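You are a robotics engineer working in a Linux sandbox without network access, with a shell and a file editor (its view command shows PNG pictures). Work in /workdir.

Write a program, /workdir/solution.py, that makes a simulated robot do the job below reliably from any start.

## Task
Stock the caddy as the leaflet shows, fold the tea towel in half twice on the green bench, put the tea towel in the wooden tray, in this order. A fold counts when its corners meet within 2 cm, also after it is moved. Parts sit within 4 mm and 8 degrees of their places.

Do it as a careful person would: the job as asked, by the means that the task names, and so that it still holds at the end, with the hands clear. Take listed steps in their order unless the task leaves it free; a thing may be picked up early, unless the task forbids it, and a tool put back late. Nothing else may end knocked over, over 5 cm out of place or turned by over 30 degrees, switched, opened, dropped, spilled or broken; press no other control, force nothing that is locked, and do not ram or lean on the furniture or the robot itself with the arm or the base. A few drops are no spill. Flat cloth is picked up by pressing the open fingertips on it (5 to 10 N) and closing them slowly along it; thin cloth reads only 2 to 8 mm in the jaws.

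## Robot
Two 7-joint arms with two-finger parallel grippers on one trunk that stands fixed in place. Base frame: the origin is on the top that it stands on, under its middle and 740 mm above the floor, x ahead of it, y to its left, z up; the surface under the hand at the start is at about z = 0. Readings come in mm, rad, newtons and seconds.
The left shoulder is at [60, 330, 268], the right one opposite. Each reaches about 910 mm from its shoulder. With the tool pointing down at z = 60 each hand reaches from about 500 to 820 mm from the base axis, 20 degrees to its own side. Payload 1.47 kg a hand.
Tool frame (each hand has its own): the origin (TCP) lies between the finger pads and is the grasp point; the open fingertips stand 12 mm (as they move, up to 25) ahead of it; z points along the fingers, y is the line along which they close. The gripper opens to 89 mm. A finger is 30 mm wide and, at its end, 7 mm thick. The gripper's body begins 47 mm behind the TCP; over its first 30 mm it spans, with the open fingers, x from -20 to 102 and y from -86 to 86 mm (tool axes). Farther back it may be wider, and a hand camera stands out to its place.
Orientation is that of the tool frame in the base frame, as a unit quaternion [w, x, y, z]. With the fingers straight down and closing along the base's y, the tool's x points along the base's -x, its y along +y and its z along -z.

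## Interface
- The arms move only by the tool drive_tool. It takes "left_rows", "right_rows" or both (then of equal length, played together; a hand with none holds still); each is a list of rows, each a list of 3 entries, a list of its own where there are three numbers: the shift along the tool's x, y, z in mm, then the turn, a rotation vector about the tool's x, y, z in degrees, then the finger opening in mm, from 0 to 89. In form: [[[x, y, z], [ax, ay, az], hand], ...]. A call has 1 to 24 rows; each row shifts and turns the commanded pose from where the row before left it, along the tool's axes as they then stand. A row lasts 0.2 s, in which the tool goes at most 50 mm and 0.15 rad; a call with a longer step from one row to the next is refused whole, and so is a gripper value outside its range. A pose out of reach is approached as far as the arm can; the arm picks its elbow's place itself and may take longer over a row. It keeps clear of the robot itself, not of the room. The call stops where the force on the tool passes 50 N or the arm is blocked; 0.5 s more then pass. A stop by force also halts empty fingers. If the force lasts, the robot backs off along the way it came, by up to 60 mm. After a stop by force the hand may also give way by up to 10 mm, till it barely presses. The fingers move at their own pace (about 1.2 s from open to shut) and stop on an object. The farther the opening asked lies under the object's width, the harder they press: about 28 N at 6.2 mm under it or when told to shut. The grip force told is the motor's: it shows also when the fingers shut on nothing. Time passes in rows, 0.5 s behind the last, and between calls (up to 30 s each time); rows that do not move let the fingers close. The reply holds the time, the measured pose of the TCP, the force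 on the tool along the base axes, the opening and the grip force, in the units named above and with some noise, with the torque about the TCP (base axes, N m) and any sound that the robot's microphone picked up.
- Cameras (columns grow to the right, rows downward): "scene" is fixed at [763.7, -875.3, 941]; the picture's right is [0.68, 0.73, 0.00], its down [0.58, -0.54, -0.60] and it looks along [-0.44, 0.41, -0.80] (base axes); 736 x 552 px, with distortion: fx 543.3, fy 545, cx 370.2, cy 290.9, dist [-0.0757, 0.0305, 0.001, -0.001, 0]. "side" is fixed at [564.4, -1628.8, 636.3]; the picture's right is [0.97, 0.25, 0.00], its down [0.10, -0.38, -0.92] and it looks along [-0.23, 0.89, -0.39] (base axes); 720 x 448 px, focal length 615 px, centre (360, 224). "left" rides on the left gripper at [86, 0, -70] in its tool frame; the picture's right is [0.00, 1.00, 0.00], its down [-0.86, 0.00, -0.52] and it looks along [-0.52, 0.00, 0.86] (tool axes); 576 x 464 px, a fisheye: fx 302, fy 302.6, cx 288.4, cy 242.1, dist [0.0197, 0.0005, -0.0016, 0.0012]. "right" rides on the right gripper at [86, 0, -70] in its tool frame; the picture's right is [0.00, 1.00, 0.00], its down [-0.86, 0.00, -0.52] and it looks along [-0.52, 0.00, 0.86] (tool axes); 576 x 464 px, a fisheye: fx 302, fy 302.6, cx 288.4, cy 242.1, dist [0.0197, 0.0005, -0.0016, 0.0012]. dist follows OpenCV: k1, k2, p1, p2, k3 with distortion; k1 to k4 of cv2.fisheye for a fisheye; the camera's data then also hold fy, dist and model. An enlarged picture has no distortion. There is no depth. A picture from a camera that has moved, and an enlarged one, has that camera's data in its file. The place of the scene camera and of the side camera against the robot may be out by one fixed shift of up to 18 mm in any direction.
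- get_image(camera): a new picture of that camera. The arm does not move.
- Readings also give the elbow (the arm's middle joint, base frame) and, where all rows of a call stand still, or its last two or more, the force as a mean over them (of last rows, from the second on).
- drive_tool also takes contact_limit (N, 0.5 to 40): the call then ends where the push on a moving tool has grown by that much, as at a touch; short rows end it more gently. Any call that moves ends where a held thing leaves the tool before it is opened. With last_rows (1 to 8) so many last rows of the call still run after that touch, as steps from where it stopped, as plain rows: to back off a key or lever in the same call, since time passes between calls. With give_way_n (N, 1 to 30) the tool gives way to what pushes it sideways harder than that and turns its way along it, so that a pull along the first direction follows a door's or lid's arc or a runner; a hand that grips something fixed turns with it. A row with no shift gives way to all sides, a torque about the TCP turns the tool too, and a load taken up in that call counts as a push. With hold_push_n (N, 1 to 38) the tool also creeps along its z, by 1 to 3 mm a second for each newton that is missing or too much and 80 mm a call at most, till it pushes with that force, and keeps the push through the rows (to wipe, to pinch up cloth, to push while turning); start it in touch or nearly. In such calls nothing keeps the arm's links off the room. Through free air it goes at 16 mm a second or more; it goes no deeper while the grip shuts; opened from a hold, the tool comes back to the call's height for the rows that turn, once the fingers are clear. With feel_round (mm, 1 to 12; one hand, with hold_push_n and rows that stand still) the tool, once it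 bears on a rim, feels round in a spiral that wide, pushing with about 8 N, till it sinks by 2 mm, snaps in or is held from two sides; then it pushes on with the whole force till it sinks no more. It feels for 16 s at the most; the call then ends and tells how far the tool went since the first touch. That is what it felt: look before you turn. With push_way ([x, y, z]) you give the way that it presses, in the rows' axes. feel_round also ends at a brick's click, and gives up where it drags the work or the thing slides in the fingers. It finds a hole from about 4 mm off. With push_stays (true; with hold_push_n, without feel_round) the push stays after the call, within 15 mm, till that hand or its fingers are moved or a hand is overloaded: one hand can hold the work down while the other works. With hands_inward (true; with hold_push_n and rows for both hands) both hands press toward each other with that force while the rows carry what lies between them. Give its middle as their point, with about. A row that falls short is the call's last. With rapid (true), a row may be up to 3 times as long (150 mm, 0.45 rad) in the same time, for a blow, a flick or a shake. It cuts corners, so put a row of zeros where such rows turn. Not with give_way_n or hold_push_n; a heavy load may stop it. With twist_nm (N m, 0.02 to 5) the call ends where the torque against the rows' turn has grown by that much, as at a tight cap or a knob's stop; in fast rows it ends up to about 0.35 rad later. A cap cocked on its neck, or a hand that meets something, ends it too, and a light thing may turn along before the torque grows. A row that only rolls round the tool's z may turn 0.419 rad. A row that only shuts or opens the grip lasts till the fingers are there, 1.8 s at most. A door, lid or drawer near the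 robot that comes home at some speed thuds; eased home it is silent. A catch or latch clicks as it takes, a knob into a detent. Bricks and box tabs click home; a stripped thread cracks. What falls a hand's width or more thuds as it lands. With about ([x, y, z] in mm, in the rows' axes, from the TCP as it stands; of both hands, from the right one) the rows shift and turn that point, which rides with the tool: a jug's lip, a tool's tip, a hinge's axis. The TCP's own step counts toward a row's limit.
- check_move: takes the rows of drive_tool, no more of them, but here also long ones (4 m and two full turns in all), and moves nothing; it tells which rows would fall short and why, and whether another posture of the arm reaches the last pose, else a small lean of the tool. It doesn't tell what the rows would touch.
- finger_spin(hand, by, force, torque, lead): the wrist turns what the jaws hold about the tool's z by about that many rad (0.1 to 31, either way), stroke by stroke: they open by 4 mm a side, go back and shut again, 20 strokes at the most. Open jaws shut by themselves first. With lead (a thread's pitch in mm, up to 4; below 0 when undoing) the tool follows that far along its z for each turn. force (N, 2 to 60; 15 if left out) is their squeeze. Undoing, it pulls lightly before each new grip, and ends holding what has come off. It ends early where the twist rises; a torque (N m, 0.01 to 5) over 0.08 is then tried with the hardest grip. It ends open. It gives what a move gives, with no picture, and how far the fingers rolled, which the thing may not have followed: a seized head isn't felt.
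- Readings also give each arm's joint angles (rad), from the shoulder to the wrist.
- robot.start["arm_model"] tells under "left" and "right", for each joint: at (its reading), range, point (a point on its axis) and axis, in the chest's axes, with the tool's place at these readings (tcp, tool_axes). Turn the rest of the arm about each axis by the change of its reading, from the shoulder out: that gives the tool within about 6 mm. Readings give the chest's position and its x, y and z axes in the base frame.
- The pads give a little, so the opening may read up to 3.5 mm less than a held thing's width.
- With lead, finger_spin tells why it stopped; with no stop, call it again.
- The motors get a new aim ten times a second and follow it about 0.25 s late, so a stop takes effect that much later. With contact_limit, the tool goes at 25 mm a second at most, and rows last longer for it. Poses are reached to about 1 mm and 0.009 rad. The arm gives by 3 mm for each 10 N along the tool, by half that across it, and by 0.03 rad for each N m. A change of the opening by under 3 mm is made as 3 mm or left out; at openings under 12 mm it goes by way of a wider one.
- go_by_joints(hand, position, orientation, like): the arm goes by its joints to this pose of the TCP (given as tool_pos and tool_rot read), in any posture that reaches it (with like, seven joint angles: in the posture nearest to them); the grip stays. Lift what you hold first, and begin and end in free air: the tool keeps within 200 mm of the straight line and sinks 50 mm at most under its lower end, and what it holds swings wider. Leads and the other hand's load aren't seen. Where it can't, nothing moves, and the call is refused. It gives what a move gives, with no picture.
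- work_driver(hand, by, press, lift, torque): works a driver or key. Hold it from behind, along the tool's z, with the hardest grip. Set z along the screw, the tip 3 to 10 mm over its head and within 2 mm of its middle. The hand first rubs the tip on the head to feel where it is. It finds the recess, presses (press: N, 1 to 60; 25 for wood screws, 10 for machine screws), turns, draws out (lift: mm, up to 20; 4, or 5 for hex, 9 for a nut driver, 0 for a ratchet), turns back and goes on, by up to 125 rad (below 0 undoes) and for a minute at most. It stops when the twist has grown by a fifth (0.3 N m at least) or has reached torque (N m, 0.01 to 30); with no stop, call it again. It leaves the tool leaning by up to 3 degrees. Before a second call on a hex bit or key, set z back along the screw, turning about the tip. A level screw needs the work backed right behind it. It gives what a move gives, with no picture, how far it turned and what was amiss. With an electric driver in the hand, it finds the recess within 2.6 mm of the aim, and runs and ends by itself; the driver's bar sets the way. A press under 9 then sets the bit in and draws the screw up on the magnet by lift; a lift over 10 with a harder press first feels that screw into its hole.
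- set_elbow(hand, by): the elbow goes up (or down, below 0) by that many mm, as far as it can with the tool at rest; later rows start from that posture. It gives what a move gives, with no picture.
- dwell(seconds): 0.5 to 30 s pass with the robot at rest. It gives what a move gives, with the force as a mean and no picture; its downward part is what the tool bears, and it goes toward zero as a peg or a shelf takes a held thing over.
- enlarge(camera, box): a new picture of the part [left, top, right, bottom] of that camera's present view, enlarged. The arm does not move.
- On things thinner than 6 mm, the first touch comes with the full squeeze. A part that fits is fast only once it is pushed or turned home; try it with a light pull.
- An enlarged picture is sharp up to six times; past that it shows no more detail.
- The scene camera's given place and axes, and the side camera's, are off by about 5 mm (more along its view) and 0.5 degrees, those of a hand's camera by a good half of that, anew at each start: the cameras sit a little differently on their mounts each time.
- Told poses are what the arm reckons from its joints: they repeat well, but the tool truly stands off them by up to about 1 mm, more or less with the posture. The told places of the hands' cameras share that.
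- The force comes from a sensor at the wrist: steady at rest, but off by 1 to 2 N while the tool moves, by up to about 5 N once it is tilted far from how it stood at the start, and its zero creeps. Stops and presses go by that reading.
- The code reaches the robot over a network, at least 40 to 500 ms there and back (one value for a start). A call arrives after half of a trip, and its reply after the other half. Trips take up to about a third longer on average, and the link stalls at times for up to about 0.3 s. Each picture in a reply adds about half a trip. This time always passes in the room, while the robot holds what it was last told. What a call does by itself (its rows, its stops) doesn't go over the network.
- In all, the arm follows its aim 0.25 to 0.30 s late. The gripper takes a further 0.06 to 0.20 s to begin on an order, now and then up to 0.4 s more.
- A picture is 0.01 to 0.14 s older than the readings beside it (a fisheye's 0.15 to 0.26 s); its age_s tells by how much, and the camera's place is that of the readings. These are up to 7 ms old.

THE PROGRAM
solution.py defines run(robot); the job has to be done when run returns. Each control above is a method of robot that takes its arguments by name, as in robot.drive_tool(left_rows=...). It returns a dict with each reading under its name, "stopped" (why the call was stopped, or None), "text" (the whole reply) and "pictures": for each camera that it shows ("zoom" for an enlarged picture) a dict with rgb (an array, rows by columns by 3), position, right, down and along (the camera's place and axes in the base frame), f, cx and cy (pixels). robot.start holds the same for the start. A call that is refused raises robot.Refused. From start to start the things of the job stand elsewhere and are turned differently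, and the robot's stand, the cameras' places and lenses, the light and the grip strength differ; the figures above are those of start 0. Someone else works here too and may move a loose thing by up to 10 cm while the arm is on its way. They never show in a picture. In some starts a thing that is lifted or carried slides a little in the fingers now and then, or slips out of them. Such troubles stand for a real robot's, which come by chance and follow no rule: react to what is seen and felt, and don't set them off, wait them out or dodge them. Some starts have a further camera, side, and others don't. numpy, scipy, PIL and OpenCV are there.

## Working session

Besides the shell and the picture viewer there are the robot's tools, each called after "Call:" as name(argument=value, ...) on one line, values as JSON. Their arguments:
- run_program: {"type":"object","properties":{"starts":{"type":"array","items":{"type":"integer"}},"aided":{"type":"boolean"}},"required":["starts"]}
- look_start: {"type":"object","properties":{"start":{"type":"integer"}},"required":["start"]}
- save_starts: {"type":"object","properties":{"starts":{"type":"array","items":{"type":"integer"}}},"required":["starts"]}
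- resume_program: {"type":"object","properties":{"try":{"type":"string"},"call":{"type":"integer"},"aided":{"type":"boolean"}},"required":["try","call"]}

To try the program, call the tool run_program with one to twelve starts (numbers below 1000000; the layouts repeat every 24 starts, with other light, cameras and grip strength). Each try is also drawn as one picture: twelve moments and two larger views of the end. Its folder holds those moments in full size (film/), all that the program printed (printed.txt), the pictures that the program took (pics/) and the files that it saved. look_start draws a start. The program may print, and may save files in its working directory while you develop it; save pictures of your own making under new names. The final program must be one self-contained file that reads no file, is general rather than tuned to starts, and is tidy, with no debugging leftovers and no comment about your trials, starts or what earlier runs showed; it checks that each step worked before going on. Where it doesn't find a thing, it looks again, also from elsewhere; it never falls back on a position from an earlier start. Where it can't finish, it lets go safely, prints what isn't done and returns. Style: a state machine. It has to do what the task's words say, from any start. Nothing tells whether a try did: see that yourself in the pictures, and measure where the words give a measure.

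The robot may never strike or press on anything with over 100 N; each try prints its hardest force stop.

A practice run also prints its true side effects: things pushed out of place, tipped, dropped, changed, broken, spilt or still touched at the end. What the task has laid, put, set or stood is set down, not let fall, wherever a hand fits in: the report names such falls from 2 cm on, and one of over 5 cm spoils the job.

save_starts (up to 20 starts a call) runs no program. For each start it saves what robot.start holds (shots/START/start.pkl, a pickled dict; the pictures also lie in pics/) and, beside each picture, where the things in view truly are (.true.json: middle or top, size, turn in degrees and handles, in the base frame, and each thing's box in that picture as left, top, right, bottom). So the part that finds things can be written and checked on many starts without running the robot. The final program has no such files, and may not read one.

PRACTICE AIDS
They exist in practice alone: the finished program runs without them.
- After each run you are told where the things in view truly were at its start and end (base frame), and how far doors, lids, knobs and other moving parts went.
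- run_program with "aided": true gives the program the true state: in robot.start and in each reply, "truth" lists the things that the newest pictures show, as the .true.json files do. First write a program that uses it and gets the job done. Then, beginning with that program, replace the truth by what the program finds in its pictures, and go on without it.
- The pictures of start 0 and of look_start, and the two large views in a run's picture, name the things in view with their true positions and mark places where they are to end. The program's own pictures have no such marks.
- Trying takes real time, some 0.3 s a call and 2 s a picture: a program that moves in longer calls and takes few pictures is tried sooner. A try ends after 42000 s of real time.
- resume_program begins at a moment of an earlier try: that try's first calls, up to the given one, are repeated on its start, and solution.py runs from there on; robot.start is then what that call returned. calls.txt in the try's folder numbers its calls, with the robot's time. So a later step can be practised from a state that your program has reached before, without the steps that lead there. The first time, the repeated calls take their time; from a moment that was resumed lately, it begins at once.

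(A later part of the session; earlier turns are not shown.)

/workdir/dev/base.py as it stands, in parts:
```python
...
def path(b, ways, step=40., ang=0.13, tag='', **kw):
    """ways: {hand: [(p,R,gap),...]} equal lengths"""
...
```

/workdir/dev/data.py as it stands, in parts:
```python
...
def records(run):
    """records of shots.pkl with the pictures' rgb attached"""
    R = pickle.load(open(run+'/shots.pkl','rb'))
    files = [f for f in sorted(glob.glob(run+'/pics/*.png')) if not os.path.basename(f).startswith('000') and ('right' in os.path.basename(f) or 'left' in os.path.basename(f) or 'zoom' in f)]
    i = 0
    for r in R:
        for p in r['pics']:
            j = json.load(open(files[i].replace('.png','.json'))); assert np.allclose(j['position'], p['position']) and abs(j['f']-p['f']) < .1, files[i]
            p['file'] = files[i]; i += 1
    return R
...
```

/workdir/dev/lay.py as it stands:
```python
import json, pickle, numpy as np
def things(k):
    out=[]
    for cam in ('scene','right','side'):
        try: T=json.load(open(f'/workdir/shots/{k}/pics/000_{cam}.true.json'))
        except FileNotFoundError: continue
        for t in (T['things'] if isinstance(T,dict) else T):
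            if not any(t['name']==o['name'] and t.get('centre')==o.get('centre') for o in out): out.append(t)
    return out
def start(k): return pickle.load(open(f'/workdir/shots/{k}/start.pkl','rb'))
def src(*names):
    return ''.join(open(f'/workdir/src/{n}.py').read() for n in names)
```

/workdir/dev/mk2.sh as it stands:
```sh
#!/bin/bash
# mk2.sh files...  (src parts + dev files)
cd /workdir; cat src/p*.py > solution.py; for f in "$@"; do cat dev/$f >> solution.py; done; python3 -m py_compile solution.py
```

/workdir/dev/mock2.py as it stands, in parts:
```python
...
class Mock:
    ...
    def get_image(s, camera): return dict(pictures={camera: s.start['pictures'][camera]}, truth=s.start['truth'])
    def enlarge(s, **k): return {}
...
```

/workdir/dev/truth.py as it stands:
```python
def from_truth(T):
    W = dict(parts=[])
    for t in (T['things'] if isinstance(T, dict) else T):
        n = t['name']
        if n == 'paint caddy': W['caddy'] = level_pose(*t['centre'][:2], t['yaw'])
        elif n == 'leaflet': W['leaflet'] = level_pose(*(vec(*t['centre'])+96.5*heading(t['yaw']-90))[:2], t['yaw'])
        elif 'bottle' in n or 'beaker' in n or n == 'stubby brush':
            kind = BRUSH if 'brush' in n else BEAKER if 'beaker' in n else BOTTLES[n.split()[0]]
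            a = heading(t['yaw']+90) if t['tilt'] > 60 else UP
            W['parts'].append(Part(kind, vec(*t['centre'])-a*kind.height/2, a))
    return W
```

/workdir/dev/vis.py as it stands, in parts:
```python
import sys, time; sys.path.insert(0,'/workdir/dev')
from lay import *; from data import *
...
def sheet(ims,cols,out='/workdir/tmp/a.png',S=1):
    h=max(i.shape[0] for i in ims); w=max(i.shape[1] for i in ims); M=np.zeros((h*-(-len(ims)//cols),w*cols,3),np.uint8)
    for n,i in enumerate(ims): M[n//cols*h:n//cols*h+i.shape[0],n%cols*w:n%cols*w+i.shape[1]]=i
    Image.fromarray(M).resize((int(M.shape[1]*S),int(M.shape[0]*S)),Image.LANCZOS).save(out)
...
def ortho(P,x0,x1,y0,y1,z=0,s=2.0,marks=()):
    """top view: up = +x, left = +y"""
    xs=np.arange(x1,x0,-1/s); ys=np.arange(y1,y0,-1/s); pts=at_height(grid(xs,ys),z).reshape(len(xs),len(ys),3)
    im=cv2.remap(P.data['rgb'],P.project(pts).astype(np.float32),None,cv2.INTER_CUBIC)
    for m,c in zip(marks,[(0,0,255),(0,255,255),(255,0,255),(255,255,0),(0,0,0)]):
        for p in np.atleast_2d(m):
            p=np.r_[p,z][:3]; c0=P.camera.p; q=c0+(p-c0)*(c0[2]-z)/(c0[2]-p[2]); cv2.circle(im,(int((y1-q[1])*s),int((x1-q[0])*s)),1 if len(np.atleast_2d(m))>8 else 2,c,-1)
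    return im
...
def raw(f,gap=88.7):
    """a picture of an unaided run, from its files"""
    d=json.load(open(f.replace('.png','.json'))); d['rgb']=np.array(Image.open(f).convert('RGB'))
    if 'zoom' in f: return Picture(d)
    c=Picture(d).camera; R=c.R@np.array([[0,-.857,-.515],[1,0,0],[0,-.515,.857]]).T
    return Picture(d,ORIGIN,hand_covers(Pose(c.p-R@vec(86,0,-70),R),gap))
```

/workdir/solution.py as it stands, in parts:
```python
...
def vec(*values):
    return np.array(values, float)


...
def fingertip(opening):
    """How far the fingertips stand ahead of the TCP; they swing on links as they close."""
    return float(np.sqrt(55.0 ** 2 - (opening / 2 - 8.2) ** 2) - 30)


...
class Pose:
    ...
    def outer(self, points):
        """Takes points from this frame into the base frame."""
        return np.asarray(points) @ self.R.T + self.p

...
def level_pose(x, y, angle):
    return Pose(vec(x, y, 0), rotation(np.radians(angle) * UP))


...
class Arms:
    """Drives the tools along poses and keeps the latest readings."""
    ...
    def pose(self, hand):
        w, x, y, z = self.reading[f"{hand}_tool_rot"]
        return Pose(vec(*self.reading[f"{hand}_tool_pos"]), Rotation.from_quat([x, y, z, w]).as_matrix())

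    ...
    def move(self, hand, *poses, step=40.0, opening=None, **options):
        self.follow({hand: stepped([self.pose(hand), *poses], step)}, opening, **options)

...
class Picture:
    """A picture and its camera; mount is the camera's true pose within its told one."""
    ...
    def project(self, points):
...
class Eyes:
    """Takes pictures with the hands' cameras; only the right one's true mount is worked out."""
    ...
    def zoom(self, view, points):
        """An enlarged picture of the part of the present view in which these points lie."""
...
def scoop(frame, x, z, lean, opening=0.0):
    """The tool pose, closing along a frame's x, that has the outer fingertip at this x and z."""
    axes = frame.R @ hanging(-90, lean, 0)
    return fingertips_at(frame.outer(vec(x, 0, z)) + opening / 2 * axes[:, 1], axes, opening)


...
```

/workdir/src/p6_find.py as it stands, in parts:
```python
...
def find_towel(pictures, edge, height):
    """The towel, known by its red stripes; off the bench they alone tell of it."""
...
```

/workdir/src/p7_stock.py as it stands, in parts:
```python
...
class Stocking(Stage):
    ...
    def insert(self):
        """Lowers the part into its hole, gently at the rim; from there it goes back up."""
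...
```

View /workdir/tmp/a.png

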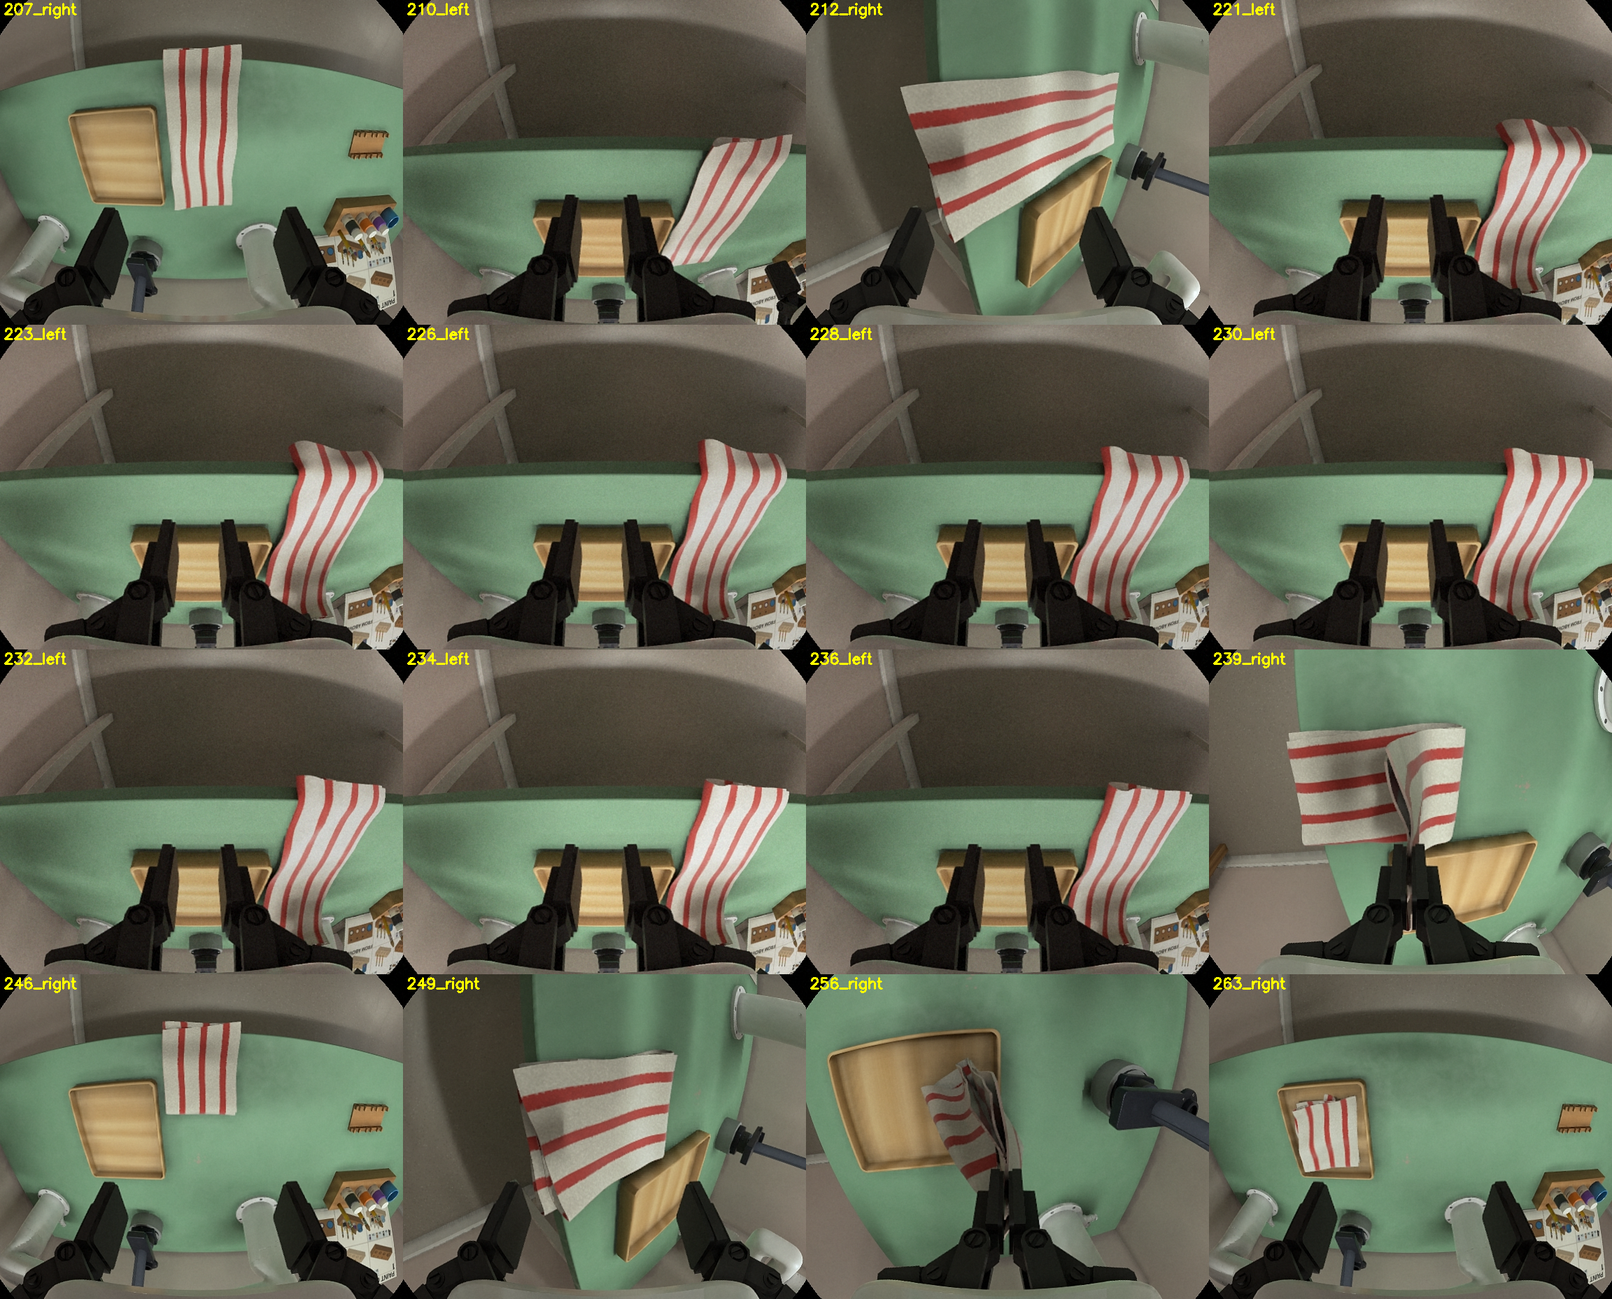

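```bash
cd /workdir && cat > tmp/n6.py <<'EOF'
import sys; sys.path.insert(0,'/workdir/dev')
from vis import *
ims=[]
def im(f,box,t):
    a=np.array(Image.open(f).convert('RGB').crop(box).resize((400,400),Image.LANCZOS)); cv2.putText(a,t,(5,20),0,.7,(255,255,0),2); return a
for run in sorted(glob.glob('/workdir/runs/032_*')):
    F=sorted(glob.glob(run+'/pics/*.png')); i=max(k for k,f in enumerate(F) if f.endswith('left.png'))
    ims.append(im(F[i+3],(130,110,390,370),run[-3:]))
sheet(ims,4,S=1)
EOF
python3 tmp/n6.py; grep -A9 '>> lift_out' runs/028_start10[0-5]/log.txt | grep -v TOWEL | cut -c1-150 | head -0; for r in runs/028_*; do echo -n "$r "; awk '/>> take_strip/{s="strip"} />> turn_strip/{s=""} />> lift_out/{s="packet"} />> lay_in/{s=""} s&&/ driv/{for(i=1;i<=NF;i++) if($i~/^g[0-9]/) printf "%s:%s ",substr(s,1,1),$i}' $r/log.txt | tr ' ' '\n' | grep -v ':g8[0-9]' | grep -v ':g2[0-9]' | tr '\n' ' '; echo; done
```

```text
runs/028_start100 s:g2.5(27.7) s:g2.5(27.8) p:g4.3(27.6) p:g4.3(28.2) 
runs/028_start101 s:g2.4(27.7) s:g2.4(28.2) p:g4.4(27.0) p:g4.4(27.6) 
runs/028_start102 s:g2.9(22.7) s:g2.9(22.7) p:g4.3(23.0) p:g4.3(23.0) 
runs/028_start103 s:g2.9(27.7) s:g2.9(28.4) p:g4.3(27.7) p:g4.3(28.1) 
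runs/028_start104 s:g2.6(28.4) s:g2.3(28.4) p:g4.3(28.1) p:g4.3(28.1) 
runs/028_start105 s:g2.5(28.2) s:g2.5(28.0) p:g4.0(28.3) p:g4.0(28.2) 
runs/028_start106 s:g2.9(23.0) s:g2.9(23.6) p:g4.3(22.4) p:g4.3(22.9) 
runs/028_start107 s:g2.4(27.9) s:g2.4(27.8) p:g4.3(27.7) p:g4.3(28.0) 
runs/028_start108 s:g2.8(28.3) s:g2.4(27.7) p:g4.4(28.0) p:g4.4(28.2) 
runs/028_start109 s:g2.9(22.2) s:g2.9(21.8) p:g4.5(21.4) p:g4.5(22.1) 
runs/028_start110 s:g2.8(27.6) s:g2.8(27.8) p:g4.4(28.0) p:g4.4(27.9) 
runs/028_start111 s:g2.5(27.8) s:g2.5(27.7) p:g4.3(28.0) p:g4.3(28.2) 
```

View /workdir/tmp/a.png

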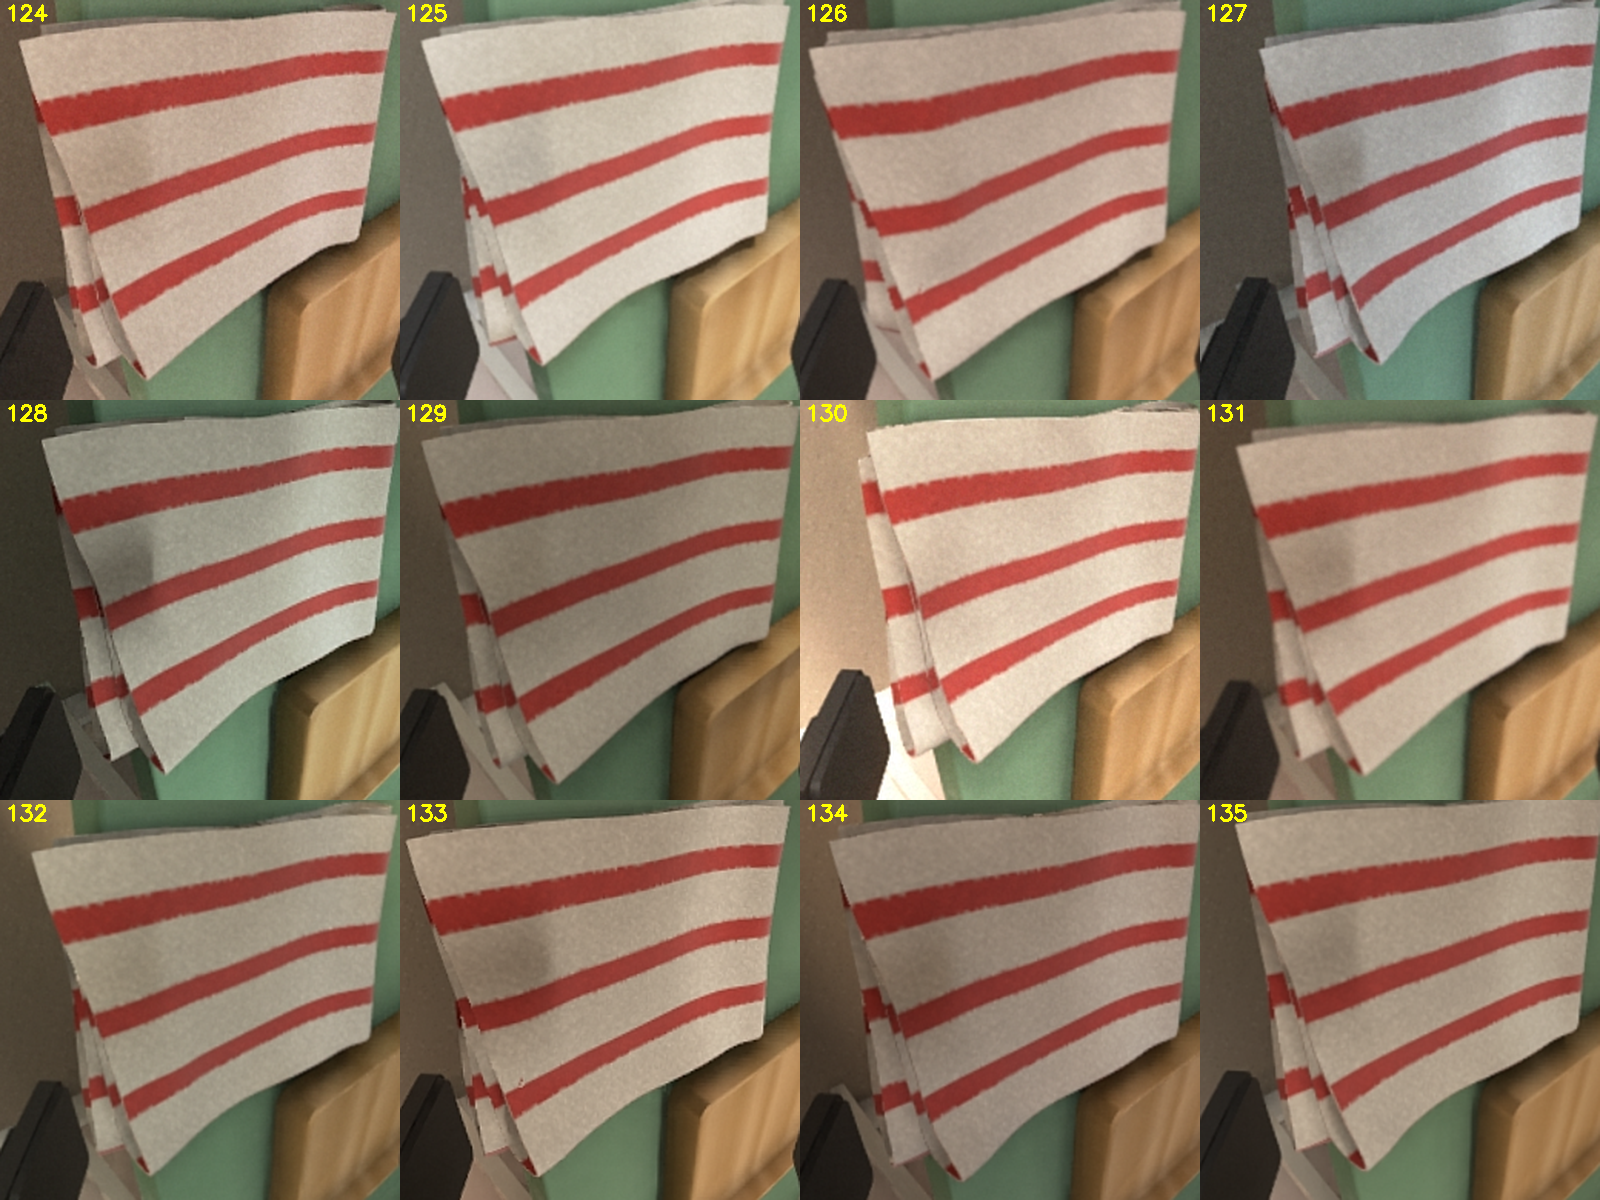

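```bash
cd /workdir && cp solution.py bak/solution_032.py && cat dev/towel.py; cat dev/tw.py; cat > dev/pk1.py <<'EOF'


def run(robot):
    arms = Arms(robot); eyes = Eyes(robot, arms)
    def show(tag, cams=()):
        r = arms.reading
        p = robot.get_image(camera='right')
        T = p['truth']; T = T['things'] if isinstance(T, dict) else T
        print(tag, r['clock'], r['right_tool_pos'], 'gap', r['right_finger_gap'], r['right_finger_force'], r['right_wrist_force'], [np.round(t['own_corners']).astype(int).tolist() for t in T if t['name'] == 'tea towel'])
        v = Picture(p['pictures']['right'])
        eyes.zoom(v, arms.pose('right').outer([(60, -40, 20), (-20, 40, 20), (60, 40, 40)]))
        for c in cams:
            q = Picture(robot.get_image(camera=c)['pictures'][c]); m = q.project(arms.pose('right').p[None])[0]
            robot.enlarge(camera=c, box=[int(m[0]-55), int(m[1]-45), int(m[0]+55), int(m[1]+65)])
    show('start', ('scene',))
    line = level_pose(520, 0, 0); here = arms.pose('right')
    tip = here.outer(vec(0, 0, fingertip(0)))
    line = Pose(vec(tip[0] - 6, tip[1], 0), np.eye(3)); arms.opening['right'] = 0.0
    packet = 181
    for pt in [(-3, 55, 30), (-50, 0.7 * packet, 15), (-100, packet + 3, 5), (-130, packet + 23, 0)]:
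        arms.move('right', scoop(line, *pt), step=20); show(str(pt), ('scene',))
EOF
dev/mk2.sh pk1.py
```

```text
# ---- dev: towel only
Stocking.read_leaflet = lambda self: None
"""python3 dev/tw.py RUN k [from-state] [n]: compact towel trace"""
import sys,re,ast
run,k=sys.argv[1:3]; frm=sys.argv[3] if len(sys.argv)>3 else 'take_strip'; n=int(sys.argv[4]) if len(sys.argv)>4 else 40
on=False; hand=''; out=[]
for l in open(f'/workdir/runs/{run}_start{k}/log.txt'):
    if l.startswith('>> '+frm): on=True
    m=re.search(r' r n\d+ (\[.*?\]) F.*? g(\S+)\(',l)
    if m: hand='h%d,%d,%d g%s'%(*ast.literal_eval(m.group(1)),m.group(2))
    if not on: continue
    if 'TOWEL' in l:
        c=ast.literal_eval(re.search(r'\[\[.*?\]\]',l).group()); out.append('%s %s | %s | %s'%(l.split()[1][:7],hand,' '.join('%d,%d,%d'%tuple(p) for p in c),re.search(r'max (\d+)',l).group(1)))
    elif 'JUT' in l or l.startswith('##'): out.append(l.strip()[:90])
print('\n'.join(out[:n]))
```

Call:
resume_program(try="032_start128", call=216, aided=true)

```text
start 128: the program ran to its end; ended at 404 s after 24 calls; force stops 0; side effects: drying towel is still touched; picture: runs/033_start128/film.png
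truly, at the start (base frame, mm): paint caddy middle [135.0, -666.0, 23.0], turned 89.0 degrees; rinsing beaker middle [273.0, -841.0, 35.0], turned 100.0 degrees; purple paint bottle middle [371.0, -847.0, 50.0], turned -162.0 degrees; orange paint bottle middle [477.0, -713.0, 50.0], turned -169.0 degrees; black paint bottle middle [267.0, -733.0, 50.0], turned -160.0 degrees; stubby brush middle [357.0, -630.0, 22.0], turned 94.0 degrees; stubby brush middle [354.0, -589.0, 22.0], turned 94.0 degrees; stubby brush middle [352.0, -547.0, 22.0], turned 94.0 degrees; tea towel middle [300.0, -306.0, 1.0], its own corners [[449.0, -121.0, 1.0], [166.0, -119.0, 1.0], [157.0, -482.0, 1.0], [440.0, -485.0, 1.0]], 100% lying open; green bench top [170.0, -280.0, 0.0], turned 90.0 degrees; towel tray top [320.0, 10.0, 5.0], turned 90.0 degrees; leaflet middle [-57.0, -667.0, 133.0], turned 88.0 degrees; wooden tray middle [320.0, 10.0, 15.0], turned 90.0 degrees; brush rest middle [364.0, -588.0, 12.0], turned 94.0 degrees
truly, at the end (base frame, mm): paint caddy middle [135.0, -666.0, 23.0], turned 89.0 degrees; rinsing beaker middle [152.0, -752.0, 55.0], turned 100.0 degrees; purple paint bottle middle [153.0, -687.0, 70.0], turned -162.0 degrees; orange paint bottle middle [154.0, -630.0, 70.0], turned -169.0 degrees; black paint bottle middle [155.0, -574.0, 70.0], turned -115.0 degrees; stubby brush middle [101.0, -630.0, 83.0], turned 103.0 degrees; stubby brush middle [101.0, -686.0, 83.0], turned 93.0 degrees; stubby brush middle [103.0, -573.0, 83.0], turned 65.0 degrees; tea towel middle [388.0, -172.0, 107.0], its own corners [[387.0, -243.0, 215.0], [390.0, -236.0, 207.0], [402.0, -232.0, 208.0], [406.0, -227.0, 31.0]], 11% lying open; green bench top [170.0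, -280.0, 0.0], turned 90.0 degrees; towel tray top [320.0, 10.0, 5.0], turned 90.0 degrees; wooden tray middle [320.0, 10.0, 15.0], turned 90.0 degrees
start 395.0 [542.6, -176.0, 30.1] gap 3.0 27.6 [-1.7, 0.4, 1.7] [[[539, -241, 14], [535, -234, 10], [538, -231, 9], [534, -240, 0]]]
(-3, 55, 30) 397.0 [528.5, -176.0, 76.2] gap 2.7 27.7 [-1.3, 0.6, 0.3] [[[529, -241, 60], [526, -234, 54], [531, -231, 52], [536, -237, 32]]]
(-50, 126.69999999999999, 15) 399.4 [477.0, -175.9, 150.0] gap 2.7 27.8 [-1.0, 0.9, 0.2] [[[478, -241, 136], [478, -235, 129], [485, -231, 128], [548, -239, -6]]]
(-100, 184, 5) 401.5 [422.6, -175.4, 207.5] gap 2.7 28.1 [-0.5, 0.4, -0.4] [[[424, -241, 195], [425, -235, 188], [434, -230, 188], [427, -232, 11]]]
(-130, 204, 0) 403.2 [389.9, -176.7, 228.4] gap 2.7 27.6 [-0.2, 0.5, -0.4] [[[387, -242, 215], [390, -236, 207], [402, -232, 209], [408, -228, 31]]]
```

```bash
cd /workdir; ls runs/033_start128/pics | grep png | tr '\n' ' '; cat > tmp/n7.py <<'EOF'
import sys; sys.path.insert(0,'/workdir/dev')
from vis import *
F=sorted(glob.glob('/workdir/runs/033_start128/pics/*zoom.png'))
def im(f):
    a=np.array(Image.open(f).convert('RGB').resize((480,480))); cv2.putText(a,f[-12:-9],(5,20),0,.7,(255,255,0),2); return a
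sheet([im(f) for f in F[0:6:2]+F[1:6:2]],3,S=1)
EOF
python3 tmp/n7.py
```

```text
255_right.png 256_zoom.png 257_scene.png 258_zoom.png 260_right.png 261_zoom.png 262_scene.png 263_zoom.png 265_right.png 266_zoom.png 267_scene.png 268_zoom.png 270_right.png 271_zoom.png 272_scene.png 273_zoom.png 275_right.png 276_zoom.png 277_scene.png 278_zoom.png 
```

View /workdir/tmp/a.png

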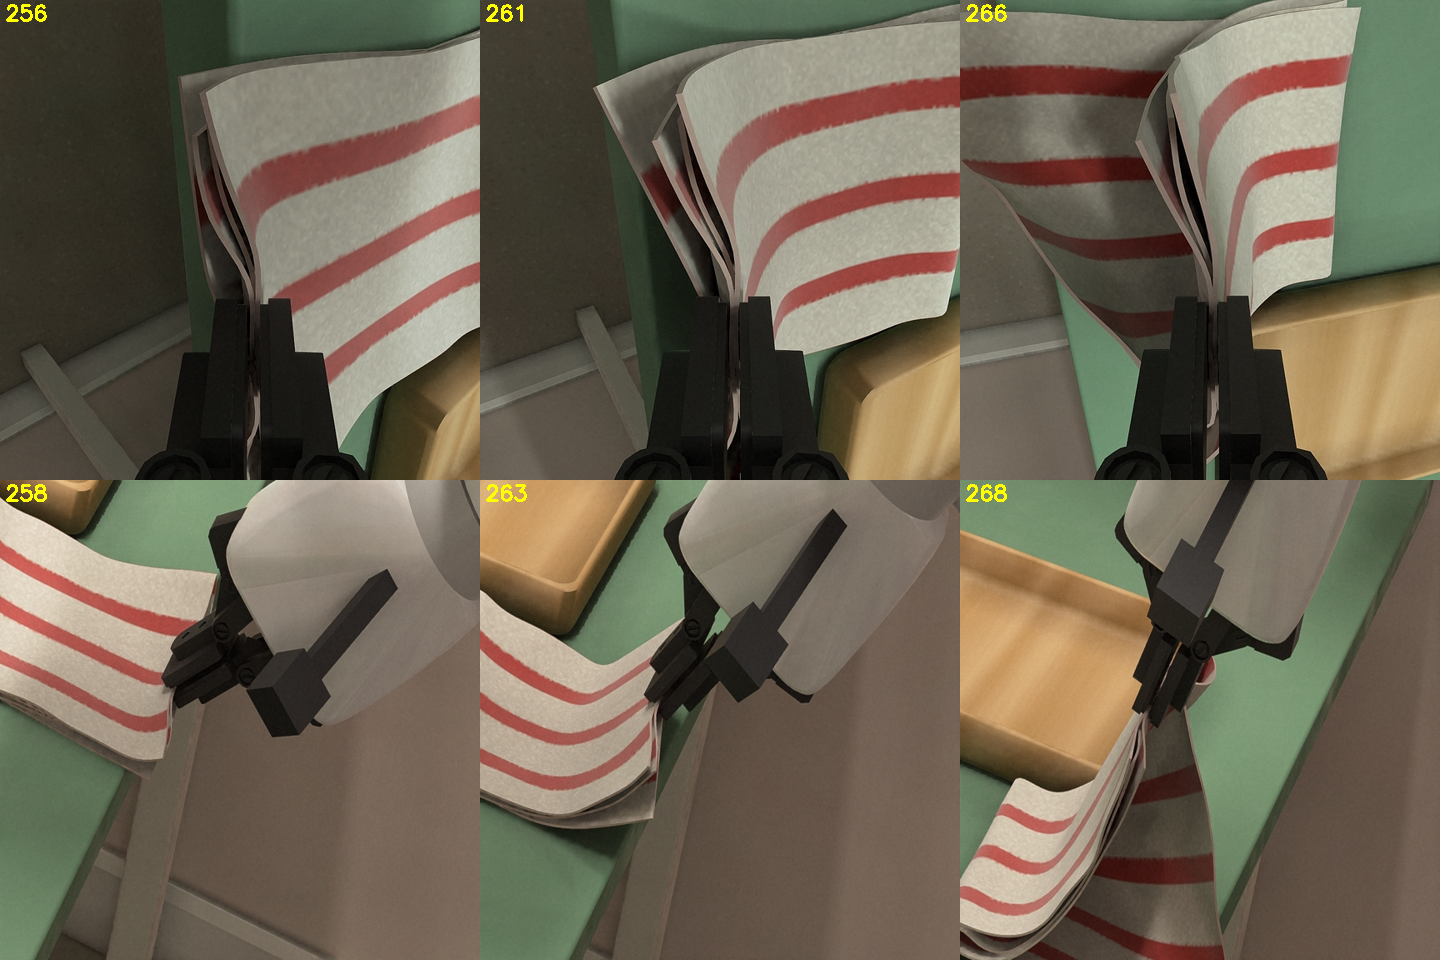

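```bash
cd /workdir && cat tmp/j1.py; python3 tmp/j1.py 028 2>&1 | cut -c1-260; python3 dev/tw.py 028 105 fold_over 14; echo; python3 dev/tw.py 028 104 fold_over 14
```

```text
import sys,re,ast,glob
for f in sorted(glob.glob('/workdir/runs/02[58]_*/log.txt'))+sorted(glob.glob('/workdir/runs/0[3-9]*_*/log.txt')):
    st='';c=None;out=[];g=''
    for l in open(f):
        if l.startswith('>>'): st=l.split()[1]
        m=re.search(r' r n\d+ (\[.*?\]) F.*? g(\S+)\(',l)
        if m: g=m.group(2); h=ast.literal_eval(m.group(1))
        if 'TOWEL' in l: c=ast.literal_eval(re.search(r'\[\[.*?\]\]',l).group()); mx=re.search(r'max (\d+)',l).group(1)
        if 'JUT' in l:
            if st=='take_strip': out.append('A%s(%d)'%(l.split()[1],c[0][0]))
            else: out.append('%s[%d,%d %d,%d]'%(l.split()[1],c[2][0],c[2][2],c[3][0],c[3][2]))
        if l.startswith('>> lift_out'): out.append('| bench '+mx)
        if l.startswith('>> lay_in'): out.append('g'+g+' hang '+mx)
    print(f.split('/')[3].replace('start',''),*out,'end',mx)
025_0 A28.5(546) 42.7[535,-55 529,-56] 37.7[533,-42 528,-42] 37.7[533,-42 527,-42] 38.7[536,-40 529,-41] 37.6[541,-28 537,-30] 31.6[537,-23 534,-25] 31.6[537,-23 534,-25] 31.6[538,-23 535,-24] 31.6[538,-22 536,-24] 27.5[541,-9 540,-11] 27.5[541,-9 540,-10] 20.
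025_1 A21.9(543) 41.9[537,-48 533,-47] 34.9[531,-43 526,-43] 35.9[532,-42 527,-42] 37.9[533,-42 528,-42] 37.9[540,-32 537,-32] 36.9[541,-27 537,-28] 31.9[537,-24 535,-24] 32.9[537,-23 535,-24] 30.9[538,-23 536,-23] 29.9[542,-12 539,-13] 26.9[541,-8 539,-10] | 
025_10 A29.2(545) 45.2[537,-46 534,-45] 40.2[531,-42 526,-42] 42.2[536,-40 528,-40] 41.2[540,-28 537,-29] 36.2[537,-23 535,-24] 36.2[537,-23 536,-23] 33.2[541,-11 539,-12] 32.2[541,-9 539,-10] 32.2[541,-9 539,-10] 24.2[536,-4 534,-5] | bench 12 g4.4 hang 19 en
025_3 A32.5(547) 47.6[539,-48 535,-47] 41.6[533,-42 525,-42] 43.6[536,-41 528,-42] 40.5[541,-28 537,-29] 36.5[539,-22 536,-23] 36.5[538,-22 536,-22] 31.5[541,-10 539,-10] 30.5[540,-7 538,-8] 29.4[540,-7 538,-8] 22.4[535,-3 533,-3] | bench 11 g4.4 hang 16 end 9
025_5 A28.5(547) 39.5[531,-57 527,-57] 43.5[537,-44 534,-44] 34.5[531,-42 527,-42] 38.5[533,-41 529,-41] 39.5[541,-29 539,-30] 32.5[537,-24 532,-26] 32.5[536,-24 534,-25] 31.5[536,-24 535,-25] 33.5[538,-23 536,-23] 32.5[541,-16 539,-17] 29.5[541,-9 539,-10] 25
025_6 A29.8(547) 44.0[539,-50 534,-50] 41.0[536,-44 533,-44] 36.9[535,-41 528,-41] 36.9[538,-39 530,-40] 36.9[541,-27 538,-28] 30.9[536,-24 533,-25] 30.9[537,-23 533,-26] 30.9[537,-23 536,-23] 31.9[539,-20 537,-21] 30.8[541,-14 539,-16] 26.8[541,-8 539,-9] | b
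025_7 A28.5(546) 44.5[537,-45 532,-44] 42.5[536,-42 529,-42] 42.5[542,-30 538,-30] 39.5[541,-27 537,-28] 35.5[538,-23 536,-22] 34.5[540,-19 538,-19] 30.5[541,-8 539,-9] 30.5[541,-8 539,-9] 21.5[536,-3 533,-4] | bench 12 g4.4 hang 18 end 9
025_8 A27.5(546) 38.6[533,-42 529,-42] 36.6[531,-42 526,-43] 37.6[533,-42 527,-42] 37.6[534,-42 528,-41] 36.6[539,-29 536,-30] 31.6[538,-22 536,-23] 30.6[538,-22 536,-23] 31.6[538,-22 537,-22] 29.5[541,-12 539,-12] 28.5[541,-11 539,-12] 19.5[536,-4 534,-5] | b
028_100 A28.5(545) 43.4[538,-39 530,-38] 39.4[540,-28 536,-28] 38.4[540,-27 535,-27] 37.4[539,-23 537,-22] 33.4[542,-11 539,-10] 31.4[542,-8 538,-8] 26.5[538,-5 534,-5] | bench 13 g4.3 hang 19 end 10
028_101 A23.8(545) 46.0[542,-44 533,-43] 40.0[536,-42 528,-40] 40.0[540,-34 534,-33] 38.0[541,-29 536,-28] 38.0[540,-28 535,-28] 32.9[539,-22 537,-21] 30.9[542,-13 539,-12] 29.9[542,-11 539,-11] 23.9[539,-5 535,-6] | bench 12 g4.4 hang 18 end 10
028_102 A30.1(546) 46.1[539,-45 534,-45] 42.1[536,-41 529,-42] 43.1[541,-34 534,-35] 39.1[541,-27 537,-28] 36.1[538,-23 535,-24] 35.1[540,-17 538,-18] 32.1[541,-12 540,-13] 30.1[541,-8 539,-9] 23.0[537,-4 535,-5] | bench 11 g4.3 hang 17 end 9
028_103 A25.6(547) 38.7[534,-44 531,-43] 35.7[533,-42 528,-41] 37.7[535,-41 528,-41] 35.6[541,-28 537,-28] 32.6[540,-27 537,-28] 32.6[539,-26 536,-26] 30.6[537,-24 535,-25] 31.6[538,-23 536,-22] 29.6[541,-16 538,-16] 26.6[541,-10 539,-11] | bench 11 g4.3 hang 
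028_104 A28.8(546) 43.7[535,-45 533,-43] 40.7[537,-40 530,-40] 39.7[540,-33 536,-33] 39.7[540,-28 536,-28] 35.7[537,-24 535,-24] 33.7[540,-19 538,-19] 35.7[541,-17 539,-17] 29.7[540,-7 538,-8] 25.8[538,-5 536,-5] | bench 13 g4.3 hang 17 end 12
028_105 A21.1(545) 26.1[528,-42 524,-42] | bench 42 g4.0 hang 187 end 177
028_106 A31.3(547) 39.3[533,-44 528,-42] 42.3[534,-43 529,-41] 38.3[541,-29 535,-28] 39.3[541,-28 534,-28] 37.3[540,-23 537,-21] 33.3[542,-9 538,-9] 32.3[542,-9 538,-9] 29.3[540,-7 536,-6] 24.3[538,-4 533,-3] | bench 14 g4.3 hang 16 end 13
028_107 A27.9(545) 40.8[535,-42 530,-41] 40.8[534,-41 528,-41] 39.8[539,-28 535,-28] 39.8[539,-27 535,-27] 35.8[538,-22 536,-22] 32.8[541,-10 539,-10] 31.8[541,-9 538,-9] 29.8[540,-8 537,-8] 22.9[536,-2 533,-3] | bench 10 g4.3 hang 26 end 9
028_108 A30.9(546) 42.8[541,-44 533,-45] 36.8[533,-42 525,-42] 37.8[536,-41 526,-42] 39.9[543,-31 532,-34] 37.9[542,-26 536,-29] 32.9[538,-23 531,-26] 32.9[538,-23 532,-26] 31.9[539,-22 534,-24] 31.9[539,-19 536,-21] 25.9[540,-8 538,-10] | bench 15 g4.4 hang 1
028_109 A31.3(546) 43.2[540,-44 534,-45] 36.2[536,-41 529,-42] 36.2[536,-41 529,-42] 38.2[538,-39 531,-41] 36.3[543,-27 538,-29] 34.3[540,-25 535,-27] 31.3[538,-23 535,-25] 31.3[538,-23 535,-24] 32.3[538,-22 536,-23] 27.3[541,-9 540,-10] 26.3[541,-8 539,-9] | 
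028_110 A26.2(547) 42.2[539,-43 534,-43] 38.2[535,-41 528,-42] 40.2[538,-39 530,-40] 37.2[542,-28 538,-30] 34.2[540,-26 537,-27] 30.2[538,-22 535,-24] 31.2[538,-22 535,-24] 30.2[539,-20 537,-21] 27.2[541,-11 540,-12] 24.2[540,-8 539,-9] | bench 14 g4.4 hang 19
028_111 A24.9(546) 38.8[540,-39 532,-36] 38.8[541,-30 536,-29] 35.8[540,-29 535,-28] 32.8[539,-24 536,-22] 33.8[540,-23 537,-20] 32.8[542,-18 538,-16] 28.9[542,-12 538,-10] 24.9[541,-7 536,-6] | bench 14 g4.3 hang 20 end 13
030_100 end 13
030_101 end 13
030_103 end 13
030_104 end 13
030_105 A30.8(547) 46.9[540,-47 534,-47] 43.9[535,-41 528,-42] 37.8[542,-29 537,-31] 36.8[542,-27 537,-28] 32.8[537,-23 534,-25] 32.8[538,-23 535,-24] 32.8[538,-23 535,-24] 28.8[541,-10 539,-11] 28.8[541,-10 539,-11] 20.8[537,-4 535,-5] | bench 11 g4.4 hang 18
030_106 end 10
030_107 end 10
030_109 A32.5(544) 42.5[540,-42 535,-42] 39.0[536,-41 530,-42] 36.5[541,-30 537,-31] 36.5[540,-26 536,-27] 32.5[537,-23 534,-25] 32.5[537,-23 534,-25] 31.5[539,-18 538,-19] 30.5[540,-15 538,-16] 26.5[540,-8 538,-9] | bench 17 g4.5 hang 16 end 14
030_110 A30.1(547) A29.3(546) 51.1[540,-45 535,-45] 51.1[535,-41 528,-42] 34.3[541,-27 537,-28] 37.1[541,-26 537,-27] 31.3[538,-23 535,-24] 31.3[538,-23 536,-23] 30.3[540,-18 538,-18] 25.3[541,-9 539,-10] | bench 16 g4.4 hang 19 end 12
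030_111 A28.6(547) 52.9[535,-42 531,-41] 44.9[541,-31 537,-31] 33.9[538,-23 536,-22] 33.9[538,-23 536,-22] 31.6[541,-14 539,-14] 31.6[541,-14 539,-14] 28.6[541,-9 539,-9] 21.6[537,-4 534,-5] | bench 12 | bench 12 g4.3 hang 16 end 10
fold_ov h273,-170,117 g2.5 | 266,-243,108 267,-236,104 532,-229,-42 527,-236,-41 | 306
fold_ov h430,-171,153 g2.5 | 432,-243,142 432,-236,139 531,-229,-43 526,-236,-42 | 210
fold_ov h541,-161,35 g2.5 | 546,-231,22 544,-224,14 532,-230,-42 529,-236,-42 | 66
fold_ov h540,-162,35 g15.6 | 551,-231,10 546,-226,6 532,-230,-42 527,-236,-43 | 58
fold_ov h568,-161,72 g15.6 | 548,-232,-8 543,-227,-7 532,-230,-42 525,-236,-43 | 42
lift_ou h499,-168,49 g88.3 | 540,-229,35 537,-223,29 543,-218,-7 528,-234,-43 | 79
lift_ou h541,-168,30 g4.0 | 540,-231,31 537,-225,26 550,-213,-6 528,-235,-43 | 75
lift_ou h388,-168,228 g4.0 | 386,-232,226 387,-225,221 415,-218,207 387,-163,52 | 187
lay_in_ h233,3,223 g4.0 | 232,-60,222 232,-54,216 262,-36,196 222,3,43 | 190
lay_in_ h233,3,223 g4.0 | 232,-60,222 232,-54,217 261,-39,196 233,1,41 | 191
lay_in_ h391,2,42 g4.0 | 388,-60,43 388,-54,36 411,-42,11 254,1,11 | 163
lay_in_ h391,2,42 g17.7 | 402,-60,21 398,-54,18 418,-44,6 254,1,10 | 170
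lay_in_ h413,2,81 g17.7 | 404,-61,11 400,-54,9 422,-53,6 254,1,10 | 177
## END

fold_ov h429,-174,152 g2.3 | 428,-246,145 436,-238,139 539,-231,-5 536,-240,-6 | 187
fold_ov h429,-174,152 g2.3 | 427,-245,145 434,-238,140 539,-231,-5 536,-240,-6 | 188
fold_ov h532,-170,36 g2.6 | 543,-237,23 539,-232,19 540,-231,-4 537,-240,-5 | 29
fold_ov h532,-170,36 g15.5 | 545,-240,16 542,-233,11 540,-231,-4 537,-240,-5 | 22
fold_ov h560,-170,73 g15.5 | 546,-241,-1 542,-235,-2 539,-231,-6 536,-240,-7 | 13
lift_ou h500,-177,50 g88.4 | 542,-240,24 539,-234,20 538,-230,17 537,-238,11 | 14
lift_ou h541,-178,29 g4.3 | 539,-242,28 537,-235,23 538,-231,18 539,-238,9 | 19
lift_ou h388,-176,227 g4.3 | 386,-241,225 389,-232,222 394,-228,220 398,-237,214 | 17
lay_in_ h236,4,223 g4.3 | 234,-59,220 235,-51,217 240,-46,214 243,-55,207 | 16
lay_in_ h236,4,223 g4.3 | 235,-60,220 236,-51,217 240,-47,214 241,-56,208 | 15
lay_in_ h394,2,43 g4.3 | 396,-61,40 396,-52,34 400,-48,31 402,-56,23 | 19
lay_in_ h395,2,42 g18.5 | 408,-61,33 406,-53,30 407,-49,26 405,-58,20 | 14
lay_in_ h416,0,82 g18.5 | 415,-61,11 412,-54,9 412,-50,8 408,-59,6 | 12
## END
```

```bash
cd /workdir && grep -h 'find_front_edge' runs/028_*/log.txt runs/030_*/log.txt | python3 -c "
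import sys,re,numpy as np
a=[]
for l in sys.stdin:
    n=re.findall(r'-?\d+\.?\d*',l.replace('float64',''))
    if len(n)>=4: x,t=float(n[0]),float(n[3]); a.append(x+175*np.tan(np.radians(t)))
print(len(a),np.percentile(a,[0,5,50,95,100]).round(1))"
cat > tmp/n8.py <<'EOF'
import sys; sys.path.insert(0,'/workdir/dev')
from vis import *
E=level_pose(520,0,0); ims=[]
for run in sorted(glob.glob('/workdir/runs/03[12]_*'))+['/workdir/runs/028_start105']:
    F=sorted(glob.glob(run+'/pics/*.png')); i=max(k for k,f in enumerate(F) if f.endswith('left.png')); out=[]
    for f in [F[i+2]]+F[i+5:i+8]:
        t=find_towel([raw(f)],E,6)
        out.append('%s %.2f'%(t.size.round().astype(int),len(t.points)/t.size.prod()) if t else None)
    print(run[-3:],*out)
    if run[-3:] in('128','124','125','105'): ims.append(ortho(raw(F[i+5]),190,450,-110,130,6,1.6,[find_towel([raw(F[i+5])],E,6).points[::23]]))
sheet(ims,4)
EOF
python3 tmp/n8.py; cat dev/f1.py | head -30
```

```text
67 [517.3 517.9 518.9 520.7 521.7]
112 [187 146] 0.91 [192 151] 0.93
113 [180 144] 0.91 [189 150] 0.92 [190 150] 0.91 [190 150] 0.92
114 [183 144] 0.91 [192 148] 0.92 [192 148] 0.92 [191 148] 0.92
115 [184 144] 0.92 [192 149] 0.93
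116 [182 144] 0.92 [190 145] 0.95
117 [178 146] 0.88 [195 158] 0.88
118 [184 144] 0.93 [191 149] 0.94
119 [184 147] 0.91 [194 154] 0.89
120 [181 144] 0.92 [191 150] 0.93
121 [190 148] 0.89 [197 159] 0.88
122 [188 146] 0.90 [198 153] 0.89
123 [187 146] 0.92 [199 154] 0.88
124 [182 144] 0.93 [195 151] 0.93
125 [183 145] 0.90 [189 151] 0.89
126 [178 146] 0.89 [196 157] 0.88
127 [186 144] 0.91 [194 153] 0.89
128 [184 145] 0.92 [206 160] 0.82 [200 185] 0.79 [207 155] 0.80
129 [186 146] 0.91 [196 152] 0.94
130 [182 143] 0.93 [194 149] 0.92
131 [183 144] 0.92 [193 149] 0.93
132 [182 145] 0.91 [191 150] 0.92
133 [183 144] 0.91 [195 152] 0.89
134 [190 147] 0.91 [199 154] 0.92
135 [188 145] 0.90 [194 152] 0.91
105 [166 146] 0.88 [204 155] 0.85
FAULTS = {
 100: "caddy_only(); no_way('beaker')",
 101: "caddy_only(); no_way('purple bottle')",
 103: "caddy_only(); drop('line_up','purple bottle',(-12,0,20),0)",
 104: "caddy_only(); drop('line_up','orange bottle',(14,0,10),0)",
 106: "caddy_only(); drop('line_up','black bottle',(0,12,16),0)",
 107: "caddy_only(); drop('line_up','purple bottle',(15,25,16),0)",
 105: "towel_only(); trouble(Folding,'drape')",
 109: "towel_only(); trouble(Folding,'drape')",
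 110: "towel_only(); after_grip('take_strip')",
 111: "towel_only(); after_grip('lift_out')",
}
```

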